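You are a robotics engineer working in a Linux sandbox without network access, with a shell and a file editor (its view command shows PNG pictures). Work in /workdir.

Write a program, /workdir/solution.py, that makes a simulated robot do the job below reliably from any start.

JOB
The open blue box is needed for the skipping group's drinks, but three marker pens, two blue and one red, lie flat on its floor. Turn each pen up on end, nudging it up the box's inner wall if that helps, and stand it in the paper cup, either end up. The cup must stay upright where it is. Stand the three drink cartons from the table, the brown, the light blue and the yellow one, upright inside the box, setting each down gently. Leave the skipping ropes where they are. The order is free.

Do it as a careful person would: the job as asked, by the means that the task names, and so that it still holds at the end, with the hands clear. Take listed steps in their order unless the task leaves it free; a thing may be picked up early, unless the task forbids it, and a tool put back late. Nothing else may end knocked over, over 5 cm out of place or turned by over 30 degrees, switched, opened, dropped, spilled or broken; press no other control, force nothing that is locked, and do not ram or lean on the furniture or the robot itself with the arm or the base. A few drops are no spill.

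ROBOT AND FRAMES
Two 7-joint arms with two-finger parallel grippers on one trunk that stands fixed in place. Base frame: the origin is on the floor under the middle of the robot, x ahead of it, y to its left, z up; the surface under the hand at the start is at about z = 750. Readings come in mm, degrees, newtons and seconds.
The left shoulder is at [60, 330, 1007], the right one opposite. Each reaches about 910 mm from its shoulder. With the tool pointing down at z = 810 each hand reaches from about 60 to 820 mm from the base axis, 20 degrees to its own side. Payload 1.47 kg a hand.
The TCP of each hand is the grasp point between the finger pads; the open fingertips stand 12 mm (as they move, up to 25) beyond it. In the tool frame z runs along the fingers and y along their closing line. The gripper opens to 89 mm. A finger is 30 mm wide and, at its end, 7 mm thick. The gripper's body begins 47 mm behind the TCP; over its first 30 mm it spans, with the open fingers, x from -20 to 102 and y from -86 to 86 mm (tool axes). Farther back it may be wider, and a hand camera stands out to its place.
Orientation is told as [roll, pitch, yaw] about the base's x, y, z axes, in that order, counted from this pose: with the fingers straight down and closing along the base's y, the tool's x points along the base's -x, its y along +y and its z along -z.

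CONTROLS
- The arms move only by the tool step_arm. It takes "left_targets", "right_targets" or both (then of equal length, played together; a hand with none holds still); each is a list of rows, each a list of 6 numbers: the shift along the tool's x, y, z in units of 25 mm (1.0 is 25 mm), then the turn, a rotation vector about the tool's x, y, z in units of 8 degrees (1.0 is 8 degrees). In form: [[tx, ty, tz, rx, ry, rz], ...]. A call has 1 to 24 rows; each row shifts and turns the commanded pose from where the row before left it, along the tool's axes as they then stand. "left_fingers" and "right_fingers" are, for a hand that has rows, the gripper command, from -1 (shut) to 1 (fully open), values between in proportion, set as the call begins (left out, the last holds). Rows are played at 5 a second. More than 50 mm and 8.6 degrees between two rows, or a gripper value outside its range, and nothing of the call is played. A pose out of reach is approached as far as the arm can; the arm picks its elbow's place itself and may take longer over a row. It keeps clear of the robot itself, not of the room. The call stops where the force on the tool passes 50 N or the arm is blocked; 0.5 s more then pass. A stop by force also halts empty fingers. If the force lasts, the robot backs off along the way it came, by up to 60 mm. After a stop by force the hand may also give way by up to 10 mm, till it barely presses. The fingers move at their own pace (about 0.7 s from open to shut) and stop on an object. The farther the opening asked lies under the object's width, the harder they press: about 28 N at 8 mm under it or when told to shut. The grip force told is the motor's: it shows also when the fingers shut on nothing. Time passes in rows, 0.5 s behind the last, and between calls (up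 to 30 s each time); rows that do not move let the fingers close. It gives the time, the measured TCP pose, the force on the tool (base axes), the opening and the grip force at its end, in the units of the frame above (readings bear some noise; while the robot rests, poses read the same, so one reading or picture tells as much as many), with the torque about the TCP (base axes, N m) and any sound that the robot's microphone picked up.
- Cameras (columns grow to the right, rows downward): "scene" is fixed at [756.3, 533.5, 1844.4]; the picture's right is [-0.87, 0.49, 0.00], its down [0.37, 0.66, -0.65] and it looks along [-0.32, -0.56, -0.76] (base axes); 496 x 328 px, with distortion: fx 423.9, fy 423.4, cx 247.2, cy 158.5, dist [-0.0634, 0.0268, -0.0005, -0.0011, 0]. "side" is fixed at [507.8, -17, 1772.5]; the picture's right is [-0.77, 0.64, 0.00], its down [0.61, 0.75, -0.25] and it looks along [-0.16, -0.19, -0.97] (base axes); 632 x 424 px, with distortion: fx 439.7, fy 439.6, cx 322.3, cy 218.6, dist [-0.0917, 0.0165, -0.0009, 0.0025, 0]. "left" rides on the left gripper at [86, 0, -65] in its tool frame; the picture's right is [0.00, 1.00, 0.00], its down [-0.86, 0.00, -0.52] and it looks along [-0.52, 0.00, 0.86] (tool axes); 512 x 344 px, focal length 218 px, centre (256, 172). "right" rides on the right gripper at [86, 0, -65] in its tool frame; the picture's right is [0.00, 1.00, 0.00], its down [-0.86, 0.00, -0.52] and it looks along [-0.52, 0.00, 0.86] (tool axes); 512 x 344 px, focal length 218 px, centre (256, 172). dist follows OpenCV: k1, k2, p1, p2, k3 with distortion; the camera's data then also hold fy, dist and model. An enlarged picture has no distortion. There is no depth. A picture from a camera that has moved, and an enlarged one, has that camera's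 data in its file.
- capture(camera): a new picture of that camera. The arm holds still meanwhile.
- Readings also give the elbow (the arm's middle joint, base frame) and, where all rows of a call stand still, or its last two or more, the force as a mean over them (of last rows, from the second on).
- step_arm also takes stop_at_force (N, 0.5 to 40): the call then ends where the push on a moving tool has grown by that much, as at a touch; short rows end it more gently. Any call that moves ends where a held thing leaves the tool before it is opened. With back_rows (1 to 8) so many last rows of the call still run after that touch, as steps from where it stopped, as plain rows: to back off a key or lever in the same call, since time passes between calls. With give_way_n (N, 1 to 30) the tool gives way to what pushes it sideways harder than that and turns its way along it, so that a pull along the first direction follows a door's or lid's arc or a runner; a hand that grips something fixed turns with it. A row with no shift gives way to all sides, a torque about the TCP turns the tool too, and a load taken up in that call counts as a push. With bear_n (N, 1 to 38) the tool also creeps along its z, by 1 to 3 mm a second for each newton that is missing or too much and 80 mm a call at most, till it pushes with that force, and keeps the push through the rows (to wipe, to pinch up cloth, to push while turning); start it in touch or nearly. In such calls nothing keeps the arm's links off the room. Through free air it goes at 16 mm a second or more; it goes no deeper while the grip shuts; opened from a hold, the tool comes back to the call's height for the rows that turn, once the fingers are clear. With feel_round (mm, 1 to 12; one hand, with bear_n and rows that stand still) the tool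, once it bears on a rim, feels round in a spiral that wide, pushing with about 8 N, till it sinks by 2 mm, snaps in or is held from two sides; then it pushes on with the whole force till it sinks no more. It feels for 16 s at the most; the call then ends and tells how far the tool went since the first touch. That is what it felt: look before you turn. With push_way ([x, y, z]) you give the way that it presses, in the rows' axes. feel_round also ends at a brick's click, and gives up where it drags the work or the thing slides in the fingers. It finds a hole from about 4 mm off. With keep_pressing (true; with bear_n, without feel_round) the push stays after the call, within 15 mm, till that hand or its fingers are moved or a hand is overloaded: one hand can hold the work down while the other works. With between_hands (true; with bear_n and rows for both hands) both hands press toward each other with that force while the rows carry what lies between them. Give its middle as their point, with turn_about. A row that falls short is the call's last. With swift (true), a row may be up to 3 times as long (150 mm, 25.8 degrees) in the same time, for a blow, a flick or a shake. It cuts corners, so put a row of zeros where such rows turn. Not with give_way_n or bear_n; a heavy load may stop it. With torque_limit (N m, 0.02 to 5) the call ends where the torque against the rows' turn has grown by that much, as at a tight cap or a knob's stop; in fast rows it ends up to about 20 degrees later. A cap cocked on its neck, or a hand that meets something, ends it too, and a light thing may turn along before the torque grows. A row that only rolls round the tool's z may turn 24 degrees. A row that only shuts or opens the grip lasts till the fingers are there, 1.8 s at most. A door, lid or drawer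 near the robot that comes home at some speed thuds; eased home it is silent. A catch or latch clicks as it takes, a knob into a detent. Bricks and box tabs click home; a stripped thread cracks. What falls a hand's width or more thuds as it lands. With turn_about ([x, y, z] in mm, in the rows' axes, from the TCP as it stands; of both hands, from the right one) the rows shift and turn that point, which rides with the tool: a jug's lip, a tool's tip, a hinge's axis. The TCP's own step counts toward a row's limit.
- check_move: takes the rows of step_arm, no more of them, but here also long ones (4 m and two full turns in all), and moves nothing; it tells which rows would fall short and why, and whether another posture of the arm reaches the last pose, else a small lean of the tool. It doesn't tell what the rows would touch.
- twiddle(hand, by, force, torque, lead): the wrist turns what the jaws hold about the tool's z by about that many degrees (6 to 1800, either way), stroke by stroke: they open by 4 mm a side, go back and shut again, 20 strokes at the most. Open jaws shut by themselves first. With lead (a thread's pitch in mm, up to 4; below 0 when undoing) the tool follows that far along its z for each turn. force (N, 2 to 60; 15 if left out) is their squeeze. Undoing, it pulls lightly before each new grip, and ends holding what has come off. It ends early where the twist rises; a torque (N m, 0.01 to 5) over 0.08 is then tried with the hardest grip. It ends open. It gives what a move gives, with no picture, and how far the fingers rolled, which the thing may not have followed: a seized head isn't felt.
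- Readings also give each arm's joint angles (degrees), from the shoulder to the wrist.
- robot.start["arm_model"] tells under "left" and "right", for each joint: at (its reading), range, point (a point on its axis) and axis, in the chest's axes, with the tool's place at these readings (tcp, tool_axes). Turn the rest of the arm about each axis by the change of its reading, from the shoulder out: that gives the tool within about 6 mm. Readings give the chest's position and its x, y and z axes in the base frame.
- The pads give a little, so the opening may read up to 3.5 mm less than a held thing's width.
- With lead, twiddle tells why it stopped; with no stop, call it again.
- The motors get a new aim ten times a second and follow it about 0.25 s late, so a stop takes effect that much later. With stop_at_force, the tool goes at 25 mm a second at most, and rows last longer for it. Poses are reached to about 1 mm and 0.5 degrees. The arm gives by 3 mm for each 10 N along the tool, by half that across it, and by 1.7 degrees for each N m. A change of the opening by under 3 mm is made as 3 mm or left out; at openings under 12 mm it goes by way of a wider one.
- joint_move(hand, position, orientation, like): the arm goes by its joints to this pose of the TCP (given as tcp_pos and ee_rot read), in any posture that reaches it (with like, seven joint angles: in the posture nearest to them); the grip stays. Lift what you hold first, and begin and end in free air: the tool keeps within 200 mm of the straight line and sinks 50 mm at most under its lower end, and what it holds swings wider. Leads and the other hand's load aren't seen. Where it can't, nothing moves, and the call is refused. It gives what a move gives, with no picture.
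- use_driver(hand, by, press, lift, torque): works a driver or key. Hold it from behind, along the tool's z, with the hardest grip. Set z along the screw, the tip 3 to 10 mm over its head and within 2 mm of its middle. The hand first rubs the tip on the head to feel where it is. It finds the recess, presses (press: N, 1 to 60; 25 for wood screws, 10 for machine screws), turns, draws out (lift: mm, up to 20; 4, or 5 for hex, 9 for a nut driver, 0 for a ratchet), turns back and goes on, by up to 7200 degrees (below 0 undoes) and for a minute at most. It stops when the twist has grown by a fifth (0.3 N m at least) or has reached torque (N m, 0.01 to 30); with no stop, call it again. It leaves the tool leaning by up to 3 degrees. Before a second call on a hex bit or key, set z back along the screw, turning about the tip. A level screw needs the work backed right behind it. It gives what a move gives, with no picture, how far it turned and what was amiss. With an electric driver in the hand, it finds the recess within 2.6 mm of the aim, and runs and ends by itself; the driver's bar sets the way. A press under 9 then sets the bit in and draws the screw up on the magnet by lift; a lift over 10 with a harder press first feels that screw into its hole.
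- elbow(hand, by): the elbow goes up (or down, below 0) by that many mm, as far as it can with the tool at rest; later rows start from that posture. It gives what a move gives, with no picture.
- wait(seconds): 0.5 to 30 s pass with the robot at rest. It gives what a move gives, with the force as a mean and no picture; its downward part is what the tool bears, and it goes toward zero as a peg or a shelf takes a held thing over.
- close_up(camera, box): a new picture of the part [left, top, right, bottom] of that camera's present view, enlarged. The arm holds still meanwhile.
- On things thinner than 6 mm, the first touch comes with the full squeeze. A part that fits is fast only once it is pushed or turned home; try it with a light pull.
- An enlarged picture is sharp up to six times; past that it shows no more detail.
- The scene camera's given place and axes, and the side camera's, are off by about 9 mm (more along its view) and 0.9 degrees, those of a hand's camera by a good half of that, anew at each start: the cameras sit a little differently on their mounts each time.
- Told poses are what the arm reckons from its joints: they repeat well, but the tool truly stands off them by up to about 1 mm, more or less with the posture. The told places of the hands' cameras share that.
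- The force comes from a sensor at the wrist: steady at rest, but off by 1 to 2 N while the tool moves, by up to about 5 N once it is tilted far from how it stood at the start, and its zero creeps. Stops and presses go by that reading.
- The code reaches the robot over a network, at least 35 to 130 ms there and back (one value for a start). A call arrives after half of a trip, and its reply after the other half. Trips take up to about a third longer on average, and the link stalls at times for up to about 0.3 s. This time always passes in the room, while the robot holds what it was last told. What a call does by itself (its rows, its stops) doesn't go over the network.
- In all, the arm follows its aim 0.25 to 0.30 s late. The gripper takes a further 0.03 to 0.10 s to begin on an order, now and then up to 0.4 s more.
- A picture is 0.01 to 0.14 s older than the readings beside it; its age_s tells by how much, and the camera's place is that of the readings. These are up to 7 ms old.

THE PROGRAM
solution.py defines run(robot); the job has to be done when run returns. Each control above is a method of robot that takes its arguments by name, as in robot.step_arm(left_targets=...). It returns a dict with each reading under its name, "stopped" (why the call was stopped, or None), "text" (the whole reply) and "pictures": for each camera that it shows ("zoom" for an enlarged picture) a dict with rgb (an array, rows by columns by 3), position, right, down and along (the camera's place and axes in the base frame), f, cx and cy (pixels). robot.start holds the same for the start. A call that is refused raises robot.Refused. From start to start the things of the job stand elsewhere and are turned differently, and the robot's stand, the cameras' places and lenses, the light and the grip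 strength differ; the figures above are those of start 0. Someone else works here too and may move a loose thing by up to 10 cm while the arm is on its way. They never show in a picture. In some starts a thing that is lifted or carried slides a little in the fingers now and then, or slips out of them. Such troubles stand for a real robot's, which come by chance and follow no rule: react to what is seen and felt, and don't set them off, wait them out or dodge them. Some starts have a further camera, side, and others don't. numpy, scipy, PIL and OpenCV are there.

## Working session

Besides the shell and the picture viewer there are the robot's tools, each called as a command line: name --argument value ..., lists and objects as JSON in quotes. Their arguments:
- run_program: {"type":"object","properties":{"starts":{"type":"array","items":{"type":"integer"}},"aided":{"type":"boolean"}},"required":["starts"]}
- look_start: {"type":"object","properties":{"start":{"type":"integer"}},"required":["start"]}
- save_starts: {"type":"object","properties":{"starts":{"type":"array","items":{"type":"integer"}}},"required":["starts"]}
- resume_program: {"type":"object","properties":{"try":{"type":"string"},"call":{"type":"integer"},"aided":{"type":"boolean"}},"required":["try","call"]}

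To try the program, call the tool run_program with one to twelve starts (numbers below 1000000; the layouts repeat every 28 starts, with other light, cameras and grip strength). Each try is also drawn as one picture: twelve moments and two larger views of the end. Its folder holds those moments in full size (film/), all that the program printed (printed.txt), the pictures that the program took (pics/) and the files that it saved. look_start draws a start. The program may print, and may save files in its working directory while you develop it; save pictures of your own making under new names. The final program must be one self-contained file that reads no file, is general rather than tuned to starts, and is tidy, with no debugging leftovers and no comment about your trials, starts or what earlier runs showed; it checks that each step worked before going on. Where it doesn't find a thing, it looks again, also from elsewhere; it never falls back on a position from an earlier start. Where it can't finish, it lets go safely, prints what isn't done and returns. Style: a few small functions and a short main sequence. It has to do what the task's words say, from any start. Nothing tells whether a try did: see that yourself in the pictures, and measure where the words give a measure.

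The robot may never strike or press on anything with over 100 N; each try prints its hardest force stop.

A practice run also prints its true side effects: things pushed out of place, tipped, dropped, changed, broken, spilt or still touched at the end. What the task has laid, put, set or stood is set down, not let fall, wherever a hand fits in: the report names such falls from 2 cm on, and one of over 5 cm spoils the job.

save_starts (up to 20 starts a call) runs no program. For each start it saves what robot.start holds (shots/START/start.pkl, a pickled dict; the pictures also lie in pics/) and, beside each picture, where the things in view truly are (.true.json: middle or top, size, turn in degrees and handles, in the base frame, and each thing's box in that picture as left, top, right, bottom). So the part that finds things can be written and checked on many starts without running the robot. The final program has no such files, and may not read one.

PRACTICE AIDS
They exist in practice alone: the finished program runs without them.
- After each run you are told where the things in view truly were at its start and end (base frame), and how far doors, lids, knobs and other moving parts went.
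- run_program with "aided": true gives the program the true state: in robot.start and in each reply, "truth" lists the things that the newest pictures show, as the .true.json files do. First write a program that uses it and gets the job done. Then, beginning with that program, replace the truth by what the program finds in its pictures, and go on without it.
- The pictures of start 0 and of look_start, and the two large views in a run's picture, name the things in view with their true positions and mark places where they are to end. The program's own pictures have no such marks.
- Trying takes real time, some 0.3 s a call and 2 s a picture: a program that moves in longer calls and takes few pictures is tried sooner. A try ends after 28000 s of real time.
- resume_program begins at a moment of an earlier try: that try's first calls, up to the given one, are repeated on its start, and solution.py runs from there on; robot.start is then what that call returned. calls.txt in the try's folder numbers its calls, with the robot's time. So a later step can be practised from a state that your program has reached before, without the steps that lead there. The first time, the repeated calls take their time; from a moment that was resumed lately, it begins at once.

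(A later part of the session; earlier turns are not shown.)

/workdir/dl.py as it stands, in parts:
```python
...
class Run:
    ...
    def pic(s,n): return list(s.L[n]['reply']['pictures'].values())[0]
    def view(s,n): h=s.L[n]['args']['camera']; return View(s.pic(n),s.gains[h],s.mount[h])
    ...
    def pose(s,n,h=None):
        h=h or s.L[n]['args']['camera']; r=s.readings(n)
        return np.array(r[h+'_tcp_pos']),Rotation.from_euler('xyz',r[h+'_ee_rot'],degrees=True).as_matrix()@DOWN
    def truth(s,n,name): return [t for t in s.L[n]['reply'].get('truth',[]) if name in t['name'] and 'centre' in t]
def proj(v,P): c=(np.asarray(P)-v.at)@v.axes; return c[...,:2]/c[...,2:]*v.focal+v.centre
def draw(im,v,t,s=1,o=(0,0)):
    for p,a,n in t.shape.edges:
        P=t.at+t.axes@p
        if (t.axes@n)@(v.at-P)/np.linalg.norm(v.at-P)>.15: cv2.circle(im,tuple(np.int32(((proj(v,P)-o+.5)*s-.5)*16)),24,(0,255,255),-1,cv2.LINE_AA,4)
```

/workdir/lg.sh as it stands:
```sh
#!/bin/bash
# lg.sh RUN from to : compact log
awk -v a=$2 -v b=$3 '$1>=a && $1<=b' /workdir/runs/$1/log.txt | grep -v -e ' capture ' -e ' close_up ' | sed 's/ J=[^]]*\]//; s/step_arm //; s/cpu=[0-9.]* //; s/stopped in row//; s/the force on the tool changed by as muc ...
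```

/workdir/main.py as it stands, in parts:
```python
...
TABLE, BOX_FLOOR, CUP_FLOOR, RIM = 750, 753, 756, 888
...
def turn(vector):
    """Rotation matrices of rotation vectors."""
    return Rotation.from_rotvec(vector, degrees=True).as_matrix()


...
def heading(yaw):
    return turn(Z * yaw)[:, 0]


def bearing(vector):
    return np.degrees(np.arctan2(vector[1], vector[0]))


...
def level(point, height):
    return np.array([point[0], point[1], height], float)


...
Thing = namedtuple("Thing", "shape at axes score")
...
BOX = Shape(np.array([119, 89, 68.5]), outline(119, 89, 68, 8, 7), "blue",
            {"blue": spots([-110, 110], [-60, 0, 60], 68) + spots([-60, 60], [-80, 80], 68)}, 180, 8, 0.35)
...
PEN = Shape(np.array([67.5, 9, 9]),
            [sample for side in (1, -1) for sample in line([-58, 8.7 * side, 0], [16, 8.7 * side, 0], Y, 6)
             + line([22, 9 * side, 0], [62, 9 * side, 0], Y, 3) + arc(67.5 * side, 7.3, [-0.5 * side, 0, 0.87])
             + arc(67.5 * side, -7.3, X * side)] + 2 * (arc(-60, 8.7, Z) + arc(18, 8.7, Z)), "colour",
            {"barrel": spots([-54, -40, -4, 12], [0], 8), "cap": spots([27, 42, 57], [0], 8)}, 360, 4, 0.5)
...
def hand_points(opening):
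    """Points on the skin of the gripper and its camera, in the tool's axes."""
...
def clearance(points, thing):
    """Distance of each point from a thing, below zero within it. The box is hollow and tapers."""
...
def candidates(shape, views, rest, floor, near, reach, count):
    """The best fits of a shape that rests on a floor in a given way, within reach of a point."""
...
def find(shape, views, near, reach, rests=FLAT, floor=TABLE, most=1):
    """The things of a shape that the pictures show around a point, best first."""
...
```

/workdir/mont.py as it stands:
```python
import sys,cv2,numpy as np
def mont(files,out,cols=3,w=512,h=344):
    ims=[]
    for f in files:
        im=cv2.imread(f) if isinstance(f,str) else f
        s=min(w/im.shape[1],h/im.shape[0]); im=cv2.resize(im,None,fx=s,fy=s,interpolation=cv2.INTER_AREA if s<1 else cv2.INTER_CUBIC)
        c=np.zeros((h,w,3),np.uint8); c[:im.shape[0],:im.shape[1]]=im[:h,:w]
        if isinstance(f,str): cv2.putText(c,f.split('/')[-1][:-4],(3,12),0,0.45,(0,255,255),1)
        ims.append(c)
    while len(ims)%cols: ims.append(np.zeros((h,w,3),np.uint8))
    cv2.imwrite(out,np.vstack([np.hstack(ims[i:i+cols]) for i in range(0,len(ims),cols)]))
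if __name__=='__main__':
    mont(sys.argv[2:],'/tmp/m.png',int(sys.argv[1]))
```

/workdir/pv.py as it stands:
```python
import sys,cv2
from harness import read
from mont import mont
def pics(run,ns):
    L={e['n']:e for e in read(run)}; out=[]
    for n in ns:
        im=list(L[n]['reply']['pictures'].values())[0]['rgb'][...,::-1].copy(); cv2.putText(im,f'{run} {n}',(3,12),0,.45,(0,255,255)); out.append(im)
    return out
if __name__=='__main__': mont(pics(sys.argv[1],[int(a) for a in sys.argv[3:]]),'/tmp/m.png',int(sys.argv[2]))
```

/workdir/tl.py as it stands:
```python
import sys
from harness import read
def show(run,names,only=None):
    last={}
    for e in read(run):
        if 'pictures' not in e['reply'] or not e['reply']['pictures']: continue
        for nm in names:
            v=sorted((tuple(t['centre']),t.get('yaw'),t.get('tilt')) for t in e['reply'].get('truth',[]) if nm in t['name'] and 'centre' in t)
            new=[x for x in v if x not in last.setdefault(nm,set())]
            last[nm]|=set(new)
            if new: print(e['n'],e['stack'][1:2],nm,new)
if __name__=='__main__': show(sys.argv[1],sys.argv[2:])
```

```bash
cd /workdir; sed -n 175,450p main.py
```

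```text
    red, blue, light = np.log(r / g), np.log(b / g), np.log(g)
    grey = ramp(np.hypot(red, blue), 0.15, 0.08)
    yellow = ramp(blue, -0.5, -0.8) * ramp(abs(red - 0.08), 0.3, 0.2)
    brown = ramp(np.hypot(red - 0.38, blue + 0.13), 0.27, 0.17) * ramp(light, 3.1, 3.5)
    pale_blue = ramp(np.hypot(red + 0.3, blue - 0.33), 0.3, 0.18) * ramp(light, 3.8, 4.2)
    return {"colour": cv2.merge([0.5 * g, r - g, b - g]) / (15 + 0.15 * cv2.blur(g, (9, 9))[..., None]),
            "blue": 2 * ramp(blue - red, 0.1, 0.6), "grey": grey, "carton": yellow + brown + pale_blue,
            "white": ramp(np.hypot(red, blue - 0.03), 0.19, 0.11) * ramp(light, 3.8, 4.3),
            "barrel": ramp(np.hypot(red + 0.07, blue - 0.13), 0.3, 0.2) * ramp(light, 3.3, 3.7),
            "cap": np.maximum(ramp(red, 0.3, 0.45), ramp(blue - red, 0.35, 0.55)) * ramp(light, 2.8, 3.2)}


class View:
    """A picture of a hand camera, against which shapes are tried."""

    def __init__(self, picture, gains, mount):
        self.at = np.array(picture["position"], float)
        self.axes = np.column_stack([picture[axis] for axis in ("right", "down", "along")])
        self.at, self.axes = self.shifted(mount)
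        self.focal, self.centre = picture["f"], np.float32([picture["cx"], picture["cy"]])
        self.layers = materials((picture["rgb"] + 8.0) * gains)

    def shifted(self, mount):
        """The camera's place and axes with a mounting error: three shifts and three turns in its own axes."""
        return self.at + mount[..., :3] @ self.axes.T, self.axes @ turn(mount[..., 3:6])

    def read(self, layer, points):
        """A layer's values at points in the camera's axes, NaN outside the picture."""
        pixels = np.float32(points[..., :2] * (self.focal / np.maximum(points[..., 2:], 1)) + self.centre)
        return cv2.remap(self.layers[layer], pixels, None, cv2.INTER_LINEAR, borderValue=(np.nan,) * 3)

    def match(self, shape, at, axes, slack=None, mount=np.zeros(6)):
        """How well, from 0 to 1, a shape fits at each pose: by its paint and, given a slack, by its edges."""
        eye, eye_axes = self.shifted(mount)
        at, axes = np.float32((at - eye)[:, None] @ eye_axes), np.float32(np.swapaxes(axes, 1, 2) @ eye_axes)

        def placed(samples):
            point, across, normal = np.float32(samples).swapaxes(0, 1)
            point = at + point @ axes
            ray = point / np.linalg.norm(point, axis=2, keepdims=True)
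            return point, across, ray, ramp(-(normal @ axes * ray).sum(2), 0.15, 0.8) + 1e-6

        score = 1
        for layer, samples in shape.paint.items():
            point, _, _, facing = placed(samples)
            fit = (np.nan_to_num(self.read(layer, point)).clip(0, 1) * facing).sum(1)
            score = score * ((fit + 0.1) / (facing.sum(1) + 0.2)) ** (0.5 / len(shape.paint))
        if slack is None:
            return score
        point, across, ray, facing = placed(shape.edges)
        gap = np.cross(ray, np.cross(across @ axes, ray))
        gap *= np.maximum(point[..., 2:] / 170, slack) / (np.linalg.norm(gap, axis=2, keepdims=True) + 1e-6)
        step = np.atleast_3d(np.nan_to_num(self.read(shape.layer, point + gap) - self.read(shape.layer, point - gap)))
        return score * np.average(np.tanh(np.linalg.norm(step, axis=2)), 1, facing)

    def sees(self, points):
        return np.isfinite(self.read("grey", ((points - self.at) @ self.axes)[:, None]))[:, 0]


def climb(score, start, spread, rounds=12, count=160):
    """Maximise score(candidates, slack) with a cloud of candidates that closes in on its best members."""
    rng = np.random.default_rng(0)
    best, cloud = np.array(start, float), np.diag(np.square(spread))
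    for share in np.linspace(1, 0, rounds):
        candidates = rng.multivariate_normal(best, cloud, count)
        elite = candidates[np.argsort(-score(candidates, spread[0] * share ** 2))[:count // 8]]
        cloud = 0.3 * cloud + 0.7 * (elite - best).T @ (elite - best) / len(elite)
        best = elite.mean(0)
    return best, score(best[None], 0)[0]


def candidates(shape, views, rest, floor, near, reach, count):
    """The best fits of a shape that rests on a floor in a given way, within reach of a point."""
    height = floor + abs(rest[2]) @ shape.size

    def score(places, slack=None):
        scores = np.zeros((len(views), len(places)))
        for first in range(0, len(places), 20000):
            part = places[first:first + 20000]
            at, axes = part * [1, 1, 0] + Z * height, turn(part[:, 2:] * Z) @ rest
            for row, view in zip(scores, views):
                seen = np.flatnonzero(view.sees(at))
                if len(seen):
                    row[first + seen] = view.match(shape, at[seen], axes[seen], slack)
        return np.sort(scores, 0)[-2:].mean(0)

    steps = shape.step * np.array([1, 1, 80 / (abs(rest[:2]) @ shape.size).max()])
    spans = [np.arange(-span, span + 1, shape.step) + middle for middle, span in zip(near, np.broadcast_to(reach, 2))]
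    places = grid(*spans, np.arange(0, shape.period + 0.1, steps[2]))
    places = places[np.argsort(-score(places))[:6000]]
    places = places[np.argsort(-score(places, 0.6 * shape.step))]
    while count and len(places):
        best, value = climb(score, places[0], 0.6 * steps)
        yield Thing(shape, level(best, height), turn(Z * best[2]) @ rest, value)
        alike = (apart(places, places[0]) < 3 * shape.step) & (abs(nearest(places[:, 2] - places[0, 2], 0)) < 60)
        places, count = places[~alike], count - 1


def find(shape, views, near, reach, rests=FLAT, floor=TABLE, most=1):
    """The things of a shape that the pictures show around a point, best first."""
    things = []
    fits = [fit for rest in rests for fit in candidates(shape, views, rest, floor, near, reach, 2 * most + 1)]
    for fit in sorted(fits, key=lambda fit: -fit.score):
        if fit.score > shape.least and not any(within(fit, thing) or within(thing, fit) for thing in things):
            things.append(fit)
    return things[:most]


def refit(thing, view):
    """A known thing as a new picture shows it, where it was or up to 12 cm off. None if it does not show."""
    found = find(thing.shape, [view], thing.at, 120, [thing.axes], thing.at[2] - width(thing, Z) / 2,
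                 COUNT if thing.shape is PEN or thing.shape is CARTON else 1)
    return min(found, key=lambda other: apart(other.at, thing.at), default=None)


def mounting_error(views, box):
    """The error in a hand camera's mounting under which its pictures agree on the rim of the box."""
    def fit(shape, start, spread):
        def score(q, slack):
            at, axes = box.at + q[:, 6:] * [1, 1, 0], turn(q[:, 8:] * Z) @ box.axes
            return np.mean([view.match(shape, at, axes, 1.5 * slack, q[:, :6]) for view in views], 0)
        return climb(score, start, spread * np.array([1, 1, 1.3, 0.08, 0.08, 0.08, 1, 1, 0.2]), 30, 400)

    rough, _ = fit(BOX, np.zeros(9), 6)
    fine, score = fit(BOX._replace(layer="colour"), rough, 1)
    return fine[:6], score


# ------------------------------------------------------------------ the arms

class Retry(Exception):
    """A step did not work: look again and start the item anew."""


def check(passed, problem):
    if not passed:
        raise Retry(problem)


class Arm:
    """One arm with its gripper and hand camera. A pose is (place of the TCP, axes of the tool)."""

    def __init__(self, robot, side, readings):
        self.robot, self.side, self.readings = robot, side, readings
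        self.sign = 1 if side == "left" else -1
        self.shoulder = np.array(readings["chest position"]) + [60, 330 * self.sign, 0]
        self.gains, self.mount = np.ones(3), np.zeros(6)
        self.load = None                # the held thing, in the tool's axes

    @property
    def pose(self):
        angles = Rotation.from_euler("xyz", self.readings[self.side + "_ee_rot"], degrees=True)
        return np.array(self.readings[self.side + "_tcp_pos"]), angles.as_matrix() @ DOWN

    @property
    def opening(self):
        return self.readings[self.side + "_opening"]

    def angles(self, axes):
        """The tool's lean, as a rotation vector, and its yaw within the wrist's range."""
        lean = swing(-Z, axes[:, 2])
        return np.append(lean, nearest(bearing(turn(-lean) @ -axes[:, 0]), 160 * self.sign))

    def strain(self, at, axes):
        """About how many mm a pose lies beyond the arm's reach or the wrist's range, below zero within."""
        x, y, z = (at - self.shoulder) @ axes
        return max(np.hypot(np.hypot(x, y) - 76, z - 247) - 645, abs(self.angles(axes)[3] - 160 * self.sign) - 150)

    def eased(self, at, axes, pivot):
        """A pose leaned about a pivot, if need be, till the arm reaches it."""
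        outward = np.cross(pivot - self.shoulder, Z)
        leans = turn(np.arange(0, 26)[:, None] * outward / np.linalg.norm(outward))
        poses = [(pivot + lean @ (at - pivot), lean @ axes) for lean in leans]
        return next((pose for pose in poses if self.strain(*pose) < 0), poses[-1])

    def step(self, rows, opening=None, **options):
        if opening is not None:
            options[self.side + "_fingers"] = float(np.clip(opening / 44.4 - 1, -1, 1))
        self.readings.update(self.robot.step_arm(**{self.side + "_targets": rows}, **options))
        return not self.readings["stopped"]

    def move(self, *poses, pace=40, **options):
        """Go through poses in straight lines, by pace mm a row. Tells whether the last one was reached."""
        (at, axes), rows = self.pose, []
        for goal, goal_axes in poses:
            first, last = self.angles(axes), self.angles(goal_axes)
            count = int(max(np.linalg.norm(goal - at) / pace, np.linalg.norm(last - first) / min(pace / 2, 7.5))) + 1
            for angles in np.linspace(first, last, count + 1)[1:]:
                turned = turn(angles[:3]) @ down(angles[3])
                spin = Rotation.from_matrix(axes.T @ turned).as_rotvec(degrees=True)
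                rows.append(np.append((goal - at) @ axes / count / 25, spin / 8).tolist())
                axes = turned
            at = goal
        played = all(self.step(rows[i:i + 24], **options) for i in range(0, len(rows), 24))
        return played and np.linalg.norm(self.pose[0] - at) < 5 and np.abs(self.pose[1] - axes).max() < 0.05

    def grip(self, opening):
        self.step([[0] * 6], opening)

    def rise(self, height=1000):
        at, axes = self.pose
        if at[2] < height - 5:
            self.move(self.eased(level(at, height), axes, level(at, height - 100)), pace=30)

    def park(self):
        """Go aside, out of the other arm's way and into a posture that suits the work."""
        self.rise()
        at, yaw = [400, 470 * self.sign, 1130], 90 * self.sign
        try:
            self.readings.update(self.robot.joint_move(hand=self.side, position=at, orientation=[0, 0, yaw],
                                                       like=[45, -37, -43, 110, -25, 98, -85]))
        except self.robot.Refused:
            self.move((np.array(at), down(yaw)))

    def picture(self, eye=None, yaw=90, tilt=CAMERA_TILT):
        """A picture from where the hand is, or from a point above the table."""
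        if eye is not None:
            axes = down(yaw * self.sign) @ turn(Y * tilt)
            self.move(self.eased(eye - axes @ CAMERA, axes, eye), opening=None if self.load else 89)
        return self.robot.capture(camera=self.side)["pictures"][self.side]

    def look(self, *where):
        return View(self.picture(*where), self.gains, self.mount)

    def holds(self):
        return self.load is not None and abs(self.opening - width(self.load, Y)) < 7

    def take(self, thing):
        """Shut the fingers on a thing."""
        at, axes = self.pose
        self.grip(0)
        self.load = thing._replace(at=(thing.at - at) @ axes * [1, 0, 1], axes=axes.T @ thing.axes)
        check(self.holds(), "the fingers missed it")

    def release(self):
        self.grip(self.opening + 14)
        self.load = None

    def measure(self):
        """Look how the held thing sits in the fingers now, and return it in the base frame."""
        check(self.holds(), "it slipped out")
        (at, axes), view, load = self.pose, self.look(), self.load
        spread = np.array([5, 1, 5, 1.5, 7, 1.5])

        def score(q, slack):
            fit = view.match(load.shape, at + (load.at + q[:, :3]) @ axes.T, axes @ turn(q[:, 3:]) @ load.axes, slack)
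            return fit / (1 + 0.005 * np.square(q / spread).sum(1))

        best, value = climb(score, np.zeros(6), spread, 24, 400)
        check(value > 0.4, "it does not sit in the fingers as it should")
        self.load = Thing(load.shape, load.at + best[:3], turn(best[3:]) @ load.axes, value)
        return Thing(load.shape, at + axes @ self.load.at, axes @ self.load.axes, value)

    def pose_for(self, centre, direction, axes):
        """The pose, close to the given axes, that puts the held thing's middle at a point and its length
        along a direction."""
        length = axes @ self.load.axes[:, 0]
        axes = turn(swing(length * np.sign(length @ direction), direction)) @ axes
        return centre - axes @ self.load.at, axes


# ------------------------------------------------------------------ knowing where things are

class Scene:
    """The two arms, the things as last seen, and what has been set down where."""

    def __init__(self, robot):
        readings = dict(robot.start)
        self.arms = [Arm(robot, side, readings) for side in ("left", "right")]
        self.box, self.cup, self.cartons, self.surveys = None, None, [], 0
        self.pen_sides = []             # bearings, from the cup's middle, of the pens stood in it
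        self.slots = []                 # places along the box of the cartons stood in it

    def arm_for(self, thing):
        """The arm on that side of the box on which a thing is."""
        return self.arms[int(thing.at[1] < self.box.at[1])]
```

```bash
cd /workdir; sed -n 450,520p main.py; cat solution.py
```

```text
        return self.arms[int(thing.at[1] < self.box.at[1])]

    def other(self, arm):
        return self.arms[arm is self.arms[0]]

    def holder(self):
        return next((arm for arm in self.arms if arm.holds()), None)

    def inside(self, thing):
        return within(thing, self.box)

    def obstacles(self, target):
        cup = [self.cup._replace(at=self.cup.at + 30 * Z)] if self.cup else []
        return [self.box] + cup + [carton for carton in self.cartons if not within(carton, target)]


def survey(scene):
    """Pictures of the whole work area, from other points each time."""
    views, shift = [], (0, 50, -40)[scene.surveys % 3]
    scene.surveys += 1
    for arm in scene.arms:
        pictures = [arm.picture(np.array([x + shift, y * arm.sign, 1230.0]))
                    for x, y in ((440, 570), (500, 400), (430, 230), (500, 60))]
        arm.park()
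        arm.gains = white_balance(pictures)
        views += [View(picture, arm.gains, arm.mount) for picture in pictures]
    scene.box = next(iter(find(BOX, views, *WORKSPACE)), None)
    check(scene.box, "the box is not to be seen")
    return views


def calibrate(scene):
    """Measure how each hand camera sits on its mount."""
    survey(scene)
    for arm in scene.arms:
        views = [View(arm.picture(level(scene.box.at + [x, y * arm.sign, 0], z), yaw, tilt), arm.gains, np.zeros(6))
                 for x, y, z, yaw, tilt in ((0, 0, 1200, 90, 31), (-30, 30, 1090, 60, 31), (0, -50, 1100, 90, 5),
                                            (0, 20, 1150, 130, 31), (-40, 0, 1100, 200, 31))]
        arm.park()
        arm.mount, score = mounting_error(views, refit(scene.box, views[0]) or scene.box)
        check(score > 0.7, "the pictures of the box do not agree")


def take_stock(scene):
    """Survey the table for the cup and the cartons. Returns the pictures."""
    views = survey(scene)
    scene.cup = next(iter(find(CUP, views, *WORKSPACE)), None)
    scene.cartons = find(CARTON, views, *WORKSPACE, STANDING, most=COUNT)
    if len(scene.cartons) < COUNT:
        scene.cartons = find(CARTON, views, *WORKSPACE, STANDING + FALLEN, most=COUNT)
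    return views


def look_again(arm, thing):
    """Look down on a thing that may have been moved. Returns it as it is now, and the picture."""
    for shift in ([0, 0, 0], [0, 30, 0], [50, 60, 0], [-50, -40, 0]):
        view = arm.look(level(thing.at + np.multiply(shift, arm.sign), 1150))
        seen = refit(thing, view)
        if seen and apart(seen.at, thing.at) < 15:
            return seen, view
        thing = seen or thing
    raise Retry("a thing is no longer where it was")


def approach(arm, thing, pose_over, opening=None):
    """Bring the hand over a thing, following it if it has been moved. Returns it as seen from there, and the picture."""
    for _ in range(3):
        check(arm.move(*pose_over(thing), opening=opening), "the hand did not get there")
        view = arm.look()
        seen = refit(thing, view)
        if seen and apart(seen.at, thing.at) < 8:
import sys; sys.path.insert(0,'/workdir')
from dev import run
```

run_program --starts '[100,101]' --aided true

```text
start 100: the program ran to its end; ended at 346 s after 272 calls; force stops 0; side effects: milk box is still touched; picture: runs/011_start100/film.png
truly, at the start (base frame, mm): marker pen middle [442.0, -26.0, 762.0], turned -77.0 degrees; paper cup middle [472.0, -394.0, 806.0], turned 131.0 degrees; marker pen middle [408.0, -34.0, 762.0], turned -77.0 degrees; marker pen middle [476.0, -18.0, 762.0], turned -77.0 degrees; cocoa milk carton middle [467.0, 265.0, 802.0], turned 30.0 degrees; blue storage box top [442.0, -26.0, 753.0], turned -77.0 degrees; plain milk carton middle [511.0, 369.0, 802.0], turned 55.0 degrees; banana milk carton middle [464.0, -616.0, 802.0], turned -178.0 degrees; left box clip middle [416.0, 90.0, 857.0], turned to 186.0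 degrees (shut 0.0, open 186.0); right box clip middle [468.0, -142.0, 857.0], turned to 186.0 degrees (shut 0.0, open 186.0); blue storage box middle [442.0, -26.0, 819.0], turned -77.0 degrees
truly, at the end (base frame, mm): marker pen middle [467.0, -417.0, 822.0], turned -111.0 degrees; paper cup middle [472.0, -394.0, 806.0], turned 131.0 degrees; marker pen middle [491.0, -378.0, 823.0], turned 32.0 degrees; marker pen middle [450.0, -382.0, 823.0], turned 151.0 degrees; cocoa milk carton middle [440.0, -9.0, 1012.0], turned -1.0 degrees; blue storage box top [442.0, -26.0, 753.0], turned -77.0 degrees; plain milk carton middle [511.0, 369.0, 802.0], turned 55.0 degrees; banana milk carton middle [464.0, -616.0, 802.0], turned -178.0 degrees; left box clip middle [415.0, 90.0, 857.0], turned to 185.9 degrees (shut 0.0, open 186.0); blue storage box middle [442.0, -26.0, 819.0], turned -77.0 degrees; right box clip middle [468.0, -142.0, 857.0], turned to 185.9 degrees (shut 0.0, open 186.0); pink cord of the blue skipping rope middle [701.0, 153.0, 753.0]; pink-corded blue plain handle swivel middle [776.0, 37.0, 763.0], turned to 0.0 degrees (shut 0.0, open 360.0); pink cord of the orange skipping rope middle [759.0, -77.0, 753.0]
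truly, parts that move: left box clip turns from 0 (shut) to 186 (open) degrees: 186 at the start, 185.9 to 186 on the way, 185.9 at the end; right box clip turns from 0 (shut) to 186 (open) degrees: 186 at the start, 185.9 to 186 on the way, 185.9 at the end; pink-corded blue plain handle swivel turns from 0 (shut) to 360 (open) degrees: 0 at the start, 0 to 0 on the way, 0 at the end; pink-corded blue counter handle swivel turns from 0 (shut) to 360 (open) degrees: 0 at the start, 0 to 0 on the way, 0 at the end; green counter handle swivel turns from 0 (shut) to 360 (open) degrees: 0 at the start, 0 to 0 on the way, 0 at the end; green plain handle swivel turns from 0 (shut) to 360 (open) degrees: 0 at the start, 0 to 0 on the way, 0 at the end
Trying again: a thing does not stay in sight
Trying again: a thing does not stay in sight
Trying again: a thing does not stay in sight
Trying again: a thing does not stay in sight
Trying again: a thing does not stay in sight
Trying again: a thing does not stay in sight
Trying again: a thing does not stay in sight
Trying again: a thing does not stay in sight

start 101: the program ran to its end; ended at 394 s after 302 calls; force stops 0; side effects: milk box is still touched; picture: runs/011_start101/film.png
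truly, at the start (base frame, mm): marker pen middle [501.0, 15.0, 762.0], turned -72.0 degrees; paper cup middle [536.0, -220.0, 806.0], turned 112.0 degrees; marker pen middle [468.0, 4.0, 762.0], turned -72.0 degrees; marker pen middle [534.0, 26.0, 762.0], turned -72.0 degrees; cocoa milk carton middle [587.0, 319.0, 802.0], turned 84.0 degrees; blue storage box top [501.0, 15.0, 753.0], turned -72.0 degrees; plain milk carton middle [533.0, 448.0, 802.0], turned 5.0 degrees; banana milk carton middle [445.0, -365.0, 802.0], turned -4.0 degrees; left box clip middle [465.0, 128.0, 857.0], turned to 186.0 degrees (shut 0.0, open 186.0); blue storage box middle [501.0, 15.0, 819.0], turned -72.0 degrees; right box clip middle [537.0, -98.0, 857.0], turned to 186.0 degrees (shut 0.0, open 186.0)
truly, at the end (base frame, mm): marker pen middle [534.0, -245.0, 823.0], turned -99.0 degrees; paper cup middle [536.0, -220.0, 806.0], turned 112.0 degrees; marker pen middle [556.0, -207.0, 822.0], turned 52.0 degrees; marker pen middle [516.0, -206.0, 823.0], turned 144.0 degrees; cocoa milk carton middle [498.0, 27.0, 1001.0], turned 0.0 degrees; blue storage box top [499.0, 14.0, 753.0], turned -72.0 degrees; plain milk carton middle [533.0, 448.0, 802.0], turned 5.0 degrees; banana milk carton middle [445.0, -365.0, 802.0], turned -4.0 degrees; left box clip middle [463.0, 128.0, 857.0], turned to 185.9 degrees (shut 0.0, open 186.0); blue storage box middle [499.0, 14.0, 819.0], turned -72.0 degrees; right box clip middle [535.0, -99.0, 857.0], turned to 185.9 degrees (shut 0.0, open 186.0); pink cord of the blue skipping rope middle [751.0, 153.0, 753.0]; pink-corded blue plain handle swivel middle [826.0, 37.0, 763.0], turned to 0.0 degrees (shut 0.0, open 360.0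); pink cord of the orange skipping rope middle [809.0, -77.0, 753.0]
truly, parts that move: left box clip turns from 0 (shut) to 186 (open) degrees: 186 at the start, 185.9 to 186 on the way, 185.9 at the end; right box clip turns from 0 (shut) to 186 (open) degrees: 186 at the start, 185.9 to 186 on the way, 185.9 at the end; pink-corded blue plain handle swivel turns from 0 (shut) to 360 (open) degrees: 0 at the start, 0 to 0 on the way, 0 at the end; pink-corded blue counter handle swivel turns from 0 (shut) to 360 (open) degrees: 0 at the start, 0 to 0 on the way, 0 at the end; green counter handle swivel turns from 0 (shut) to 360 (open) degrees: 0 at the start, 0 to 0 on the way, 0 at the end; green plain handle swivel turns from 0 (shut) to 360 (open) degrees: 0 at the start, 0 to 0 on the way, 0 at the end; red plain handle swivel turns from 0 (shut) to 360 (open) degrees: 0 at the start, 0 to 0 on the way, 0 at the end; red counter handle swivel turns from 0 (shut) to 360 (open) degrees: -0 at the start, -0 to -0 on the way, -0 at the end
Trying again: the fingers landed on something
Trying again: a thing does not stay in sight
Trying again: a thing does not stay in sight
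Trying again: a thing does not stay in sight
Trying again: a thing does not stay in sight
Trying again: a thing does not stay in sight
Trying again: a thing does not stay in sight
Trying again: a thing does not stay in sight
Trying again: a thing does not stay in sight
```

```bash
cd /workdir; grep -n -e find -e measure -e RETRY -e mount runs/011_start100/log.txt | cut -d: -f2- | cut -c1-170 | head -90
```

```text
20   find storage survey 8 0.66:-0.1,-2.6,-0.5
31   find storage refit 1 0.61:-1.0,-0.1,-0.5
31   mount [1.2, -1.58, 10.66, 0.4, 0.39, -0.18] 0.88
42   find storage refit 1 0.86:1.1,-0.9,-0.5
42   mount [-3.58, 1.79, -3.53, 0.42, 0.05, 0.85] 0.87
60   find storage survey 8 0.75:-0.0,0.8,-0.5
60   find paper cup take_stock 8 0.73:-0.9,0.5,0.0
60   find carton take_stock 8 0.76:-2.8,1.5,0.5 0.68:0.5,1.0,0.5 0.66:0.8,0.6,0.5
62   find storage refit 1 0.83:0.5,0.9,-0.5
62   find marker fetch_pen 1 0.78:3.1,0.7,0.0 0.68:3.3,0.3,0.0 0.61:3.4,1.0,0.0
64   find marker refit 1 0.77:2.1,0.8,0.0 0.67:2.7,0.8,0.0 0.62:2.0,1.1,0.0
73 capture hand_over>measure>look cpu=0.0
73   measure left 0.69:0.8,-0.7,-1.3 shift [0.8, 0.5, 1.2] at [20.9, 0.5, 18.3] dir [1.0, 0.0, 0.02]
75 capture hand_over>measure>look cpu=0.0
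75   measure left 0.73:1.1,-0.2,-0.2 shift [0.0, -0.1, -0.4] at [21.0, 0.5, 17.8] dir [1.0, 0.01, 0.04]
83   find paper cup refit 1 0.69:-0.7,-0.1,0.0
83   find cap caps_in 1
84 capture stand_in_cup>measure>look cpu=0.1
84   measure right 0.76:-0.5,-4.1,-2.2 shift [-3.5, -0.1, 2.1] at [-0.6, -0.1, 72.3] dir [-0.03, 0.01, -1.0]
90   find paper cup refit 1 0.70:-0.6,-0.7,0.0
90   find cap caps_in 1 0.86@[466, -431, 885]
93   find storage refit 1 0.82:-0.1,1.0,-0.5
93   find marker fetch_pen 1 0.67:2.6,0.6,0.0 0.57:2.3,0.6,0.0
95   find marker refit 1 0.64:2.8,1.2,0.0 0.58:2.0,1.5,0.0
104 capture hand_over>measure>look cpu=0.0
104   measure left 0.66:-0.2,1.7,-0.5 shift [-1.3, 0.2, 0.0] at [18.6, 0.2, 17.2] dir [1.0, -0.0, 0.0]
106 capture hand_over>measure>look cpu=0.0
106   measure left 0.64:0.9,-0.3,0.2 shift [-0.0, 0.2, 0.3] at [18.6, 0.5, 17.5] dir [1.0, 0.0, 0.0]
114   find paper cup refit 1 0.66:-0.6,0.0,0.0
114   find cap caps_in 1
115 capture stand_in_cup>measure>look cpu=0.1
115   measure right 0.71:-0.2,-2.8,-1.9 shift [-4.4, -0.3, 0.9] at [-3.8, -0.3, 72.6] dir [-0.01, 0.01, -1.0]
121   find paper cup refit 1 0.72:-0.9,-0.8,0.0
121   find cap caps_in 1 0.88@[465, -431, 885] 0.80@[500, -373, 885]
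124   find storage refit 1 0.84:-0.1,1.0,-0.5
124   find marker fetch_pen 1 0.68:2.5,0.6,0.0
126   find marker refit 1 0.64:2.8,0.9,0.0
135 capture hand_over>measure>look cpu=0.0
135   measure left 0.67:0.5,1.3,0.9 shift [2.6, 0.4, -0.3] at [22.2, 0.4, 17.4] dir [1.0, -0.0, -0.01]
137 capture hand_over>measure>look cpu=0.0
137   measure left 0.67:0.6,0.8,0.7 shift [0.1, 0.1, 0.3] at [22.2, 0.5, 17.7] dir [1.0, -0.0, -0.01]
145   find paper cup refit 1 0.62:-0.8,-0.3,0.0
145   find cap caps_in 1 0.79@[488, -367, 885]
146 capture stand_in_cup>measure>look cpu=0.1
146   measure right 0.69:-1.1,-0.6,-0.4 shift [-3.5, -1.5, 1.1] at [-3.5, -1.5, 70.9] dir [-0.01, -0.01, -1.0]
152   find paper cup refit 1 0.65:-0.7,-0.6,0.0
152   find cap caps_in 1 0.90@[459, -430, 885] 0.84@[439, -376, 885] 0.80@[489, -379, 885]
155   find carton refit 1 0.69:0.3,0.4,0.5 0.68:0.5,1.5,0.5
157   find carton refit 1 0.59:0.2,1.5,0.5 0.50:-0.7,1.4,0.5
163   find storage refit 1
165   find storage refit 1 0.42:-0.9,0.8,-0.5
167   find storage refit 1
169   find storage refit 1 0.41:-0.5,1.5,-0.5
171   find storage refit 1
173   find storage refit 1 0.42:-1.0,0.9,-0.5
173   RETRY a thing does not stay in sight run>work>stand_in_box>approach
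177   find storage refit 1
179   find storage refit 1 0.41:-0.9,1.1,-0.5
181   find storage refit 1
183   find storage refit 1 0.41:-0.9,0.9,-0.5
185   find storage refit 1
187   find storage refit 1 0.42:-0.8,1.0,-0.5
187   RETRY a thing does not stay in sight run>work>stand_in_box>approach
191   find storage refit 1
193   find storage refit 1 0.42:-0.7,0.9,-0.5
195   find storage refit 1
197   find storage refit 1 0.42:-0.9,1.1,-0.5
199   find storage refit 1
201   find storage refit 1 0.42:-0.9,1.1,-0.5
201   RETRY a thing does not stay in sight run>work>stand_in_box>approach
205   find storage refit 1
207   find storage refit 1 0.42:-0.9,1.1,-0.5
209   find storage refit 1
211   find storage refit 1 0.41:-1.1,0.7,-0.5
213   find storage refit 1
215   find storage refit 1 0.41:-0.4,0.9,-0.5
215   RETRY a thing does not stay in sight run>work>stand_in_box>approach
219   find storage refit 1
221   find storage refit 1 0.42:-0.7,1.5,-0.5
223   find storage refit 1
225   find storage refit 1 0.41:-1.2,0.8,-0.5
227   find storage refit 1
229   find storage refit 1 0.42:-0.7,0.5,-0.5
229   RETRY a thing does not stay in sight run>work>stand_in_box>approach
233   find storage refit 1
235   find storage refit 1 0.42:-0.5,1.1,-0.5
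237   find storage refit 1
239   find storage refit 1 0.40:-1.3,0.9,-0.5
241   find storage refit 1
243   find storage refit 1 0.41:-0.8,1.0,-0.5
```

```bash
cd /workdir; grep -n -e RETRY runs/011_start101/log.txt | head -3;  grep -e "STOP" runs/011_start101/log.txt | cut -c1-300
```

```text
119:97   RETRY the fingers landed on something run>work>fetch_pen>take_lying>check
257:203   RETRY a thing does not stay in sight run>work>stand_in_box>approach
278:217   RETRY a thing does not stay in sight run>work>stand_in_box>approach
86 step_arm stand_in_cup>set_down>move cpu=0.0 t=129.2 r p=[538.2, -254.7, 891.7] r=[0.4, 7.6, -90.1] F=[-0.3, 0.6, 0.8] w=20.0 g=27.7 J=[69, 17, -67, 121, 29, 55, -104] STOP:stopped in row 4 (right hand): the force on the tool changed by as much as was asked; the commanded pose now lies on the row'
97 step_arm fetch_pen>take_lying>move cpu=0.0 t=145.7 l p=[478.0, 27.4, 799.1] r=[22.3, 0.1, 108.0] F=[-0.3, 0.2, 0.4] w=26.8 g=0.0 J=[55, 36, -31, 99, 36, 70, -64] STOP:stopped in row 1 (left hand): the force on the tool changed by as much as was asked; the commanded pose now lies on the row's line
147 step_arm stand_in_cup>set_down>move cpu=0.0 t=220.4 r p=[566.3, -208.5, 893.4] r=[-7.5, -7.2, -89.1] F=[-0.3, 0.0, 0.5] w=17.6 g=27.8 J=[65, 35, -61, 100, 25, 72, -94] STOP:stopped in row 4 (right hand): the force on the tool changed by as much as was asked; the commanded pose now lies on the ro
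178 step_arm stand_in_cup>set_down>move cpu=0.0 t=270.9 r p=[511.9, -207.0, 893.3] r=[6.6, -3.7, -90.0] F=[-0.2, -0.5, 0.8] w=18.0 g=28.1 J=[93, 7, -76, 130, 2, 44, -75] STOP:stopped in row 4 (right hand): the force on the tool changed by as much as was asked; the commanded pose now lies on the row'
```

```bash
cd /workdir; python pv.py 011_start100 3 114 145 152 163 165 83; bash lg.sh 011_start101 90 101 260
```

```text
90   find paper cup refit 1 0.61:2.6,-0.9,0.0
90   find cap caps_in 1 0.85@[535, -258, 885]
91 joint_move work>stand_in_cup>park t=136.3 r p=[400.8, -469.1, 1130.4] r=[-0.1, 0.1, -90.0] F=[-0.2, 0.1, -0.2] w=88.8 g=0.2
92 look_again>look>move t=139.5 l p=[501.5, 54.1, 1049.9] r=[0.0, 31.0, 90.0] F=[0.0, -0.2, 0.0] w=88.8 g=0.0
93   find storage refit 1 0.84:-0.0,-1.1,-0.5
93   find marker fetch_pen 1 0.79:3.5,-0.9,0.0 0.77:2.3,-1.0,0.0
94 fetch_pen>take_lying>move t=141.6 l p=[495.1, 32.4, 929.8] r=[-0.2, -0.1, 107.8] F=[-0.1, -0.4, 0.1] w=26.8 g=0.3
95   find marker refit 1 0.75:1.7,-0.5,0.0 0.73:3.3,-0.4,0.0
96 fetch_pen>take_lying>move t=144.4 l p=[481.1, 26.2, 807.5] r=[22.7, 0.1, 107.9] F=[-0.4, 0.0, 0.4] w=26.4 g=0.1
97 fetch_pen>take_lying>move t=145.7 l p=[478.0, 27.4, 799.1] r=[22.3, 0.1, 108.0] F=[-0.3, 0.2, 0.4] w=26.8 g=0.0 STOP: 1 (left hand): touch
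97   RETRY the fingers landed on something run>work>fetch_pen>take_lying>check
98 fetch_pen>take_lying>move t=147.7 l p=[494.7, 32.7, 930.1] r=[0.3, 0.1, 108.0] F=[-0.2, -0.3, -0.1] w=26.8 g=0.1
99 recover>release>grip t=148.7 l p=[495.5, 32.5, 930.2] r=[0.3, 0.2, 108.0] F=[-0.1, -0.1, 0.1] w=40.8 g=0.0
100 park>rise>move t=149.9 l p=[494.8, 32.7, 1000.8] r=[0.1, 0.0, 108.0] F=[-0.1, -0.4, 0.1] w=40.8 g=0.0
101 joint_move work>recover>park t=151.7 l p=[399.5, 470.4, 1130.4] r=[-0.2, 0.1, 90.0] F=[-0.2, -0.2, 0.2] w=40.8 g=0.1
```

View /tmp/m.png

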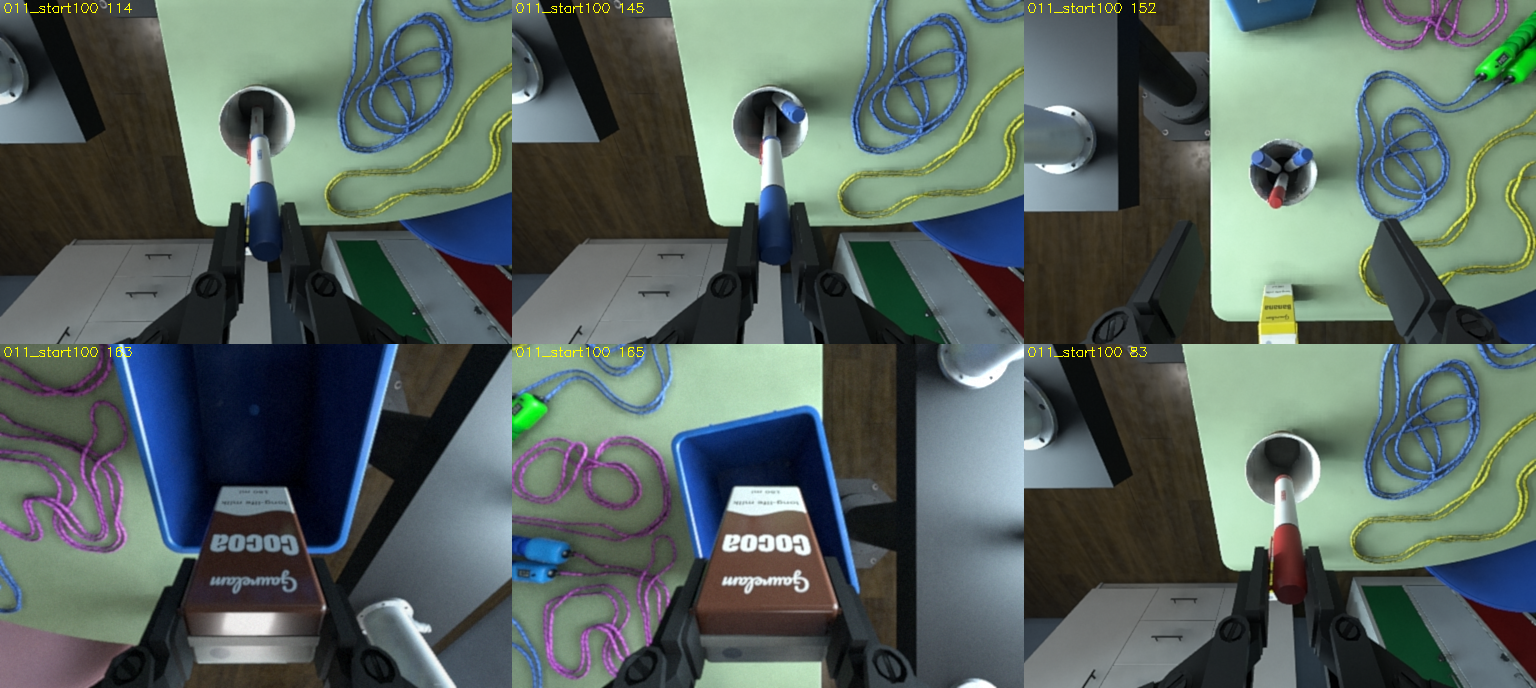

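```bash
cd /workdir; cat > t8.py <<'E'
from dl import *
R=Run('011_start100')
box=Thing(BOX,np.array([442,-26,818.5]),turn(Z*-77),1)
for n in (163,165):
    print(n,[(round(t.score,2),np.round(t.at[:2]).tolist(),round(bearing(t.axes[:,0]))) for t in candidates(BOX,[R.view(n)],box.axes,750,box.at,120,5)])
R=Run('011_start101')
print(R.truth(95,'storage'),R.truth(95,'marker'))
b=[t for t in R.truth(95,'storage')][0]
box=Thing(BOX,level(b['centre'],818.5),turn(Z*b['yaw']),1)
for n in (96,97):
    at,ax=R.pose(n,'left'); P=at+hand_points(26.8)@ax.T; c=clearance(P,box); i=c.argmin(); print(n,c[i],hand_points(26.8)[i],P[i])
    for p in R.truth(95,'marker'):
        a=heading(p['yaw']); d=P-p['centre']; d=d-np.outer(d@a,a); r=np.linalg.norm(d,axis=1); print('  pen',r.min()-9,hand_points(26.8)[r.argmin()], ((np.array(p['centre'])-at)@ax).round(1))
ims=[]
for n in (93,95):
    v=R.view(n); im=R.pic(n)['rgb'][...,::-1]; c=np.int32(proj(v,box.at*[1,1,0]+[0,0,762])); o=c-[80,70]; s=5
    im=cv2.resize(np.ascontiguousarray(im[o[1]:o[1]+140,o[0]:o[0]+160]),None,fx=s,fy=s,interpolation=cv2.INTER_CUBIC)
    im=np.uint8(255*(im/255)**.6)
    for t in find(PEN,[v],box.at,64,floor=BOX_FLOOR,most=3): draw(im,v,t,s,o)
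    ims.append(im)
cv2.imwrite('/tmp/m.png',np.hstack(ims))
E
python t8.py; python tl.py 011_start101 storage
```

```text
163 [(np.float64(0.29), [422.0, 59.0], -76), (np.float64(0.29), [422.0, 58.0], 104), (np.float64(0.26), [442.0, -24.0], 104), (np.float64(0.26), [442.0, -24.0], -76), (np.float64(0.28), [427.0, 37.0], 104)]
165 [(np.float64(0.42), [441.0, -25.0], -77), (np.float64(0.42), [441.0, -25.0], 103), (np.float64(0.29), [420.0, -61.0], 13), (np.float64(0.41), [441.0, -25.0], -77), (np.float64(0.26), [475.0, -48.0], 13)]
[{'name': 'blue storage box', 'centre': [501.0, 15.0, 819.0], 'size': [238.0, 178.0, 138.0], 'yaw': -72.0, 'tilt': 0, 'foot_top_z': [750.0, 888.0]}] [{'name': 'marker pen', 'centre': [536.0, -244.0, 823.0], 'size': [135.0, 20.0, 18.0], 'yaw': -95.0, 'tilt': 78, 'foot_top_z': [754.0, 891.0]}, {'name': 'marker pen', 'centre': [467.0, 4.0, 762.0], 'size': [135.0, 20.0, 18.0], 'yaw': -72.0, 'tilt': 0, 'foot_top_z': [753.0, 771.0]}, {'name': 'marker pen', 'centre': [534.0, 26.0, 762.0], 'size': [135.0, 20.0, 18.0], 'yaw': -72.0, 'tilt': 0, 'foot_top_z': [753.0, 771.0]}]
96 8.784725572606249 [ -26.5  -52.  -117.5] [561.70660474  80.24518945 895.78472557]
  pen -3.4646195136729663 [  7.         -64.07178357 -43.72335249] [274.   34.2  -2. ]
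  pen 18.792911463230425 [-15.         13.4        24.8237175] [16.7  1.1 49.8]
  pen 29.502841551672397 [ -9.        -26.4        13.8237175] [ 16.4 -64.   22.6]
97 6.60677343973696 [ -26.5  -52.  -117.5] [557.92316156  81.39560802 888.03403489]
  pen 1.1705569216560523 [  7.         -59.30383768 -55.79251437] [276.1  35.4 -10.8]
  pen 10.629661088642585 [-15.         13.4        24.8237175] [18.8  2.3 41.1]
  pen 27.55017453709987 [ -9.        -26.4        13.8237175] [ 18.6 -63.   14.3]
0 [] storage [((501.0, 15.0, 819.0), -72.0, 0)]
165 ['work'] storage [((499.0, 14.0, 819.0), -72.0, 0)]
```

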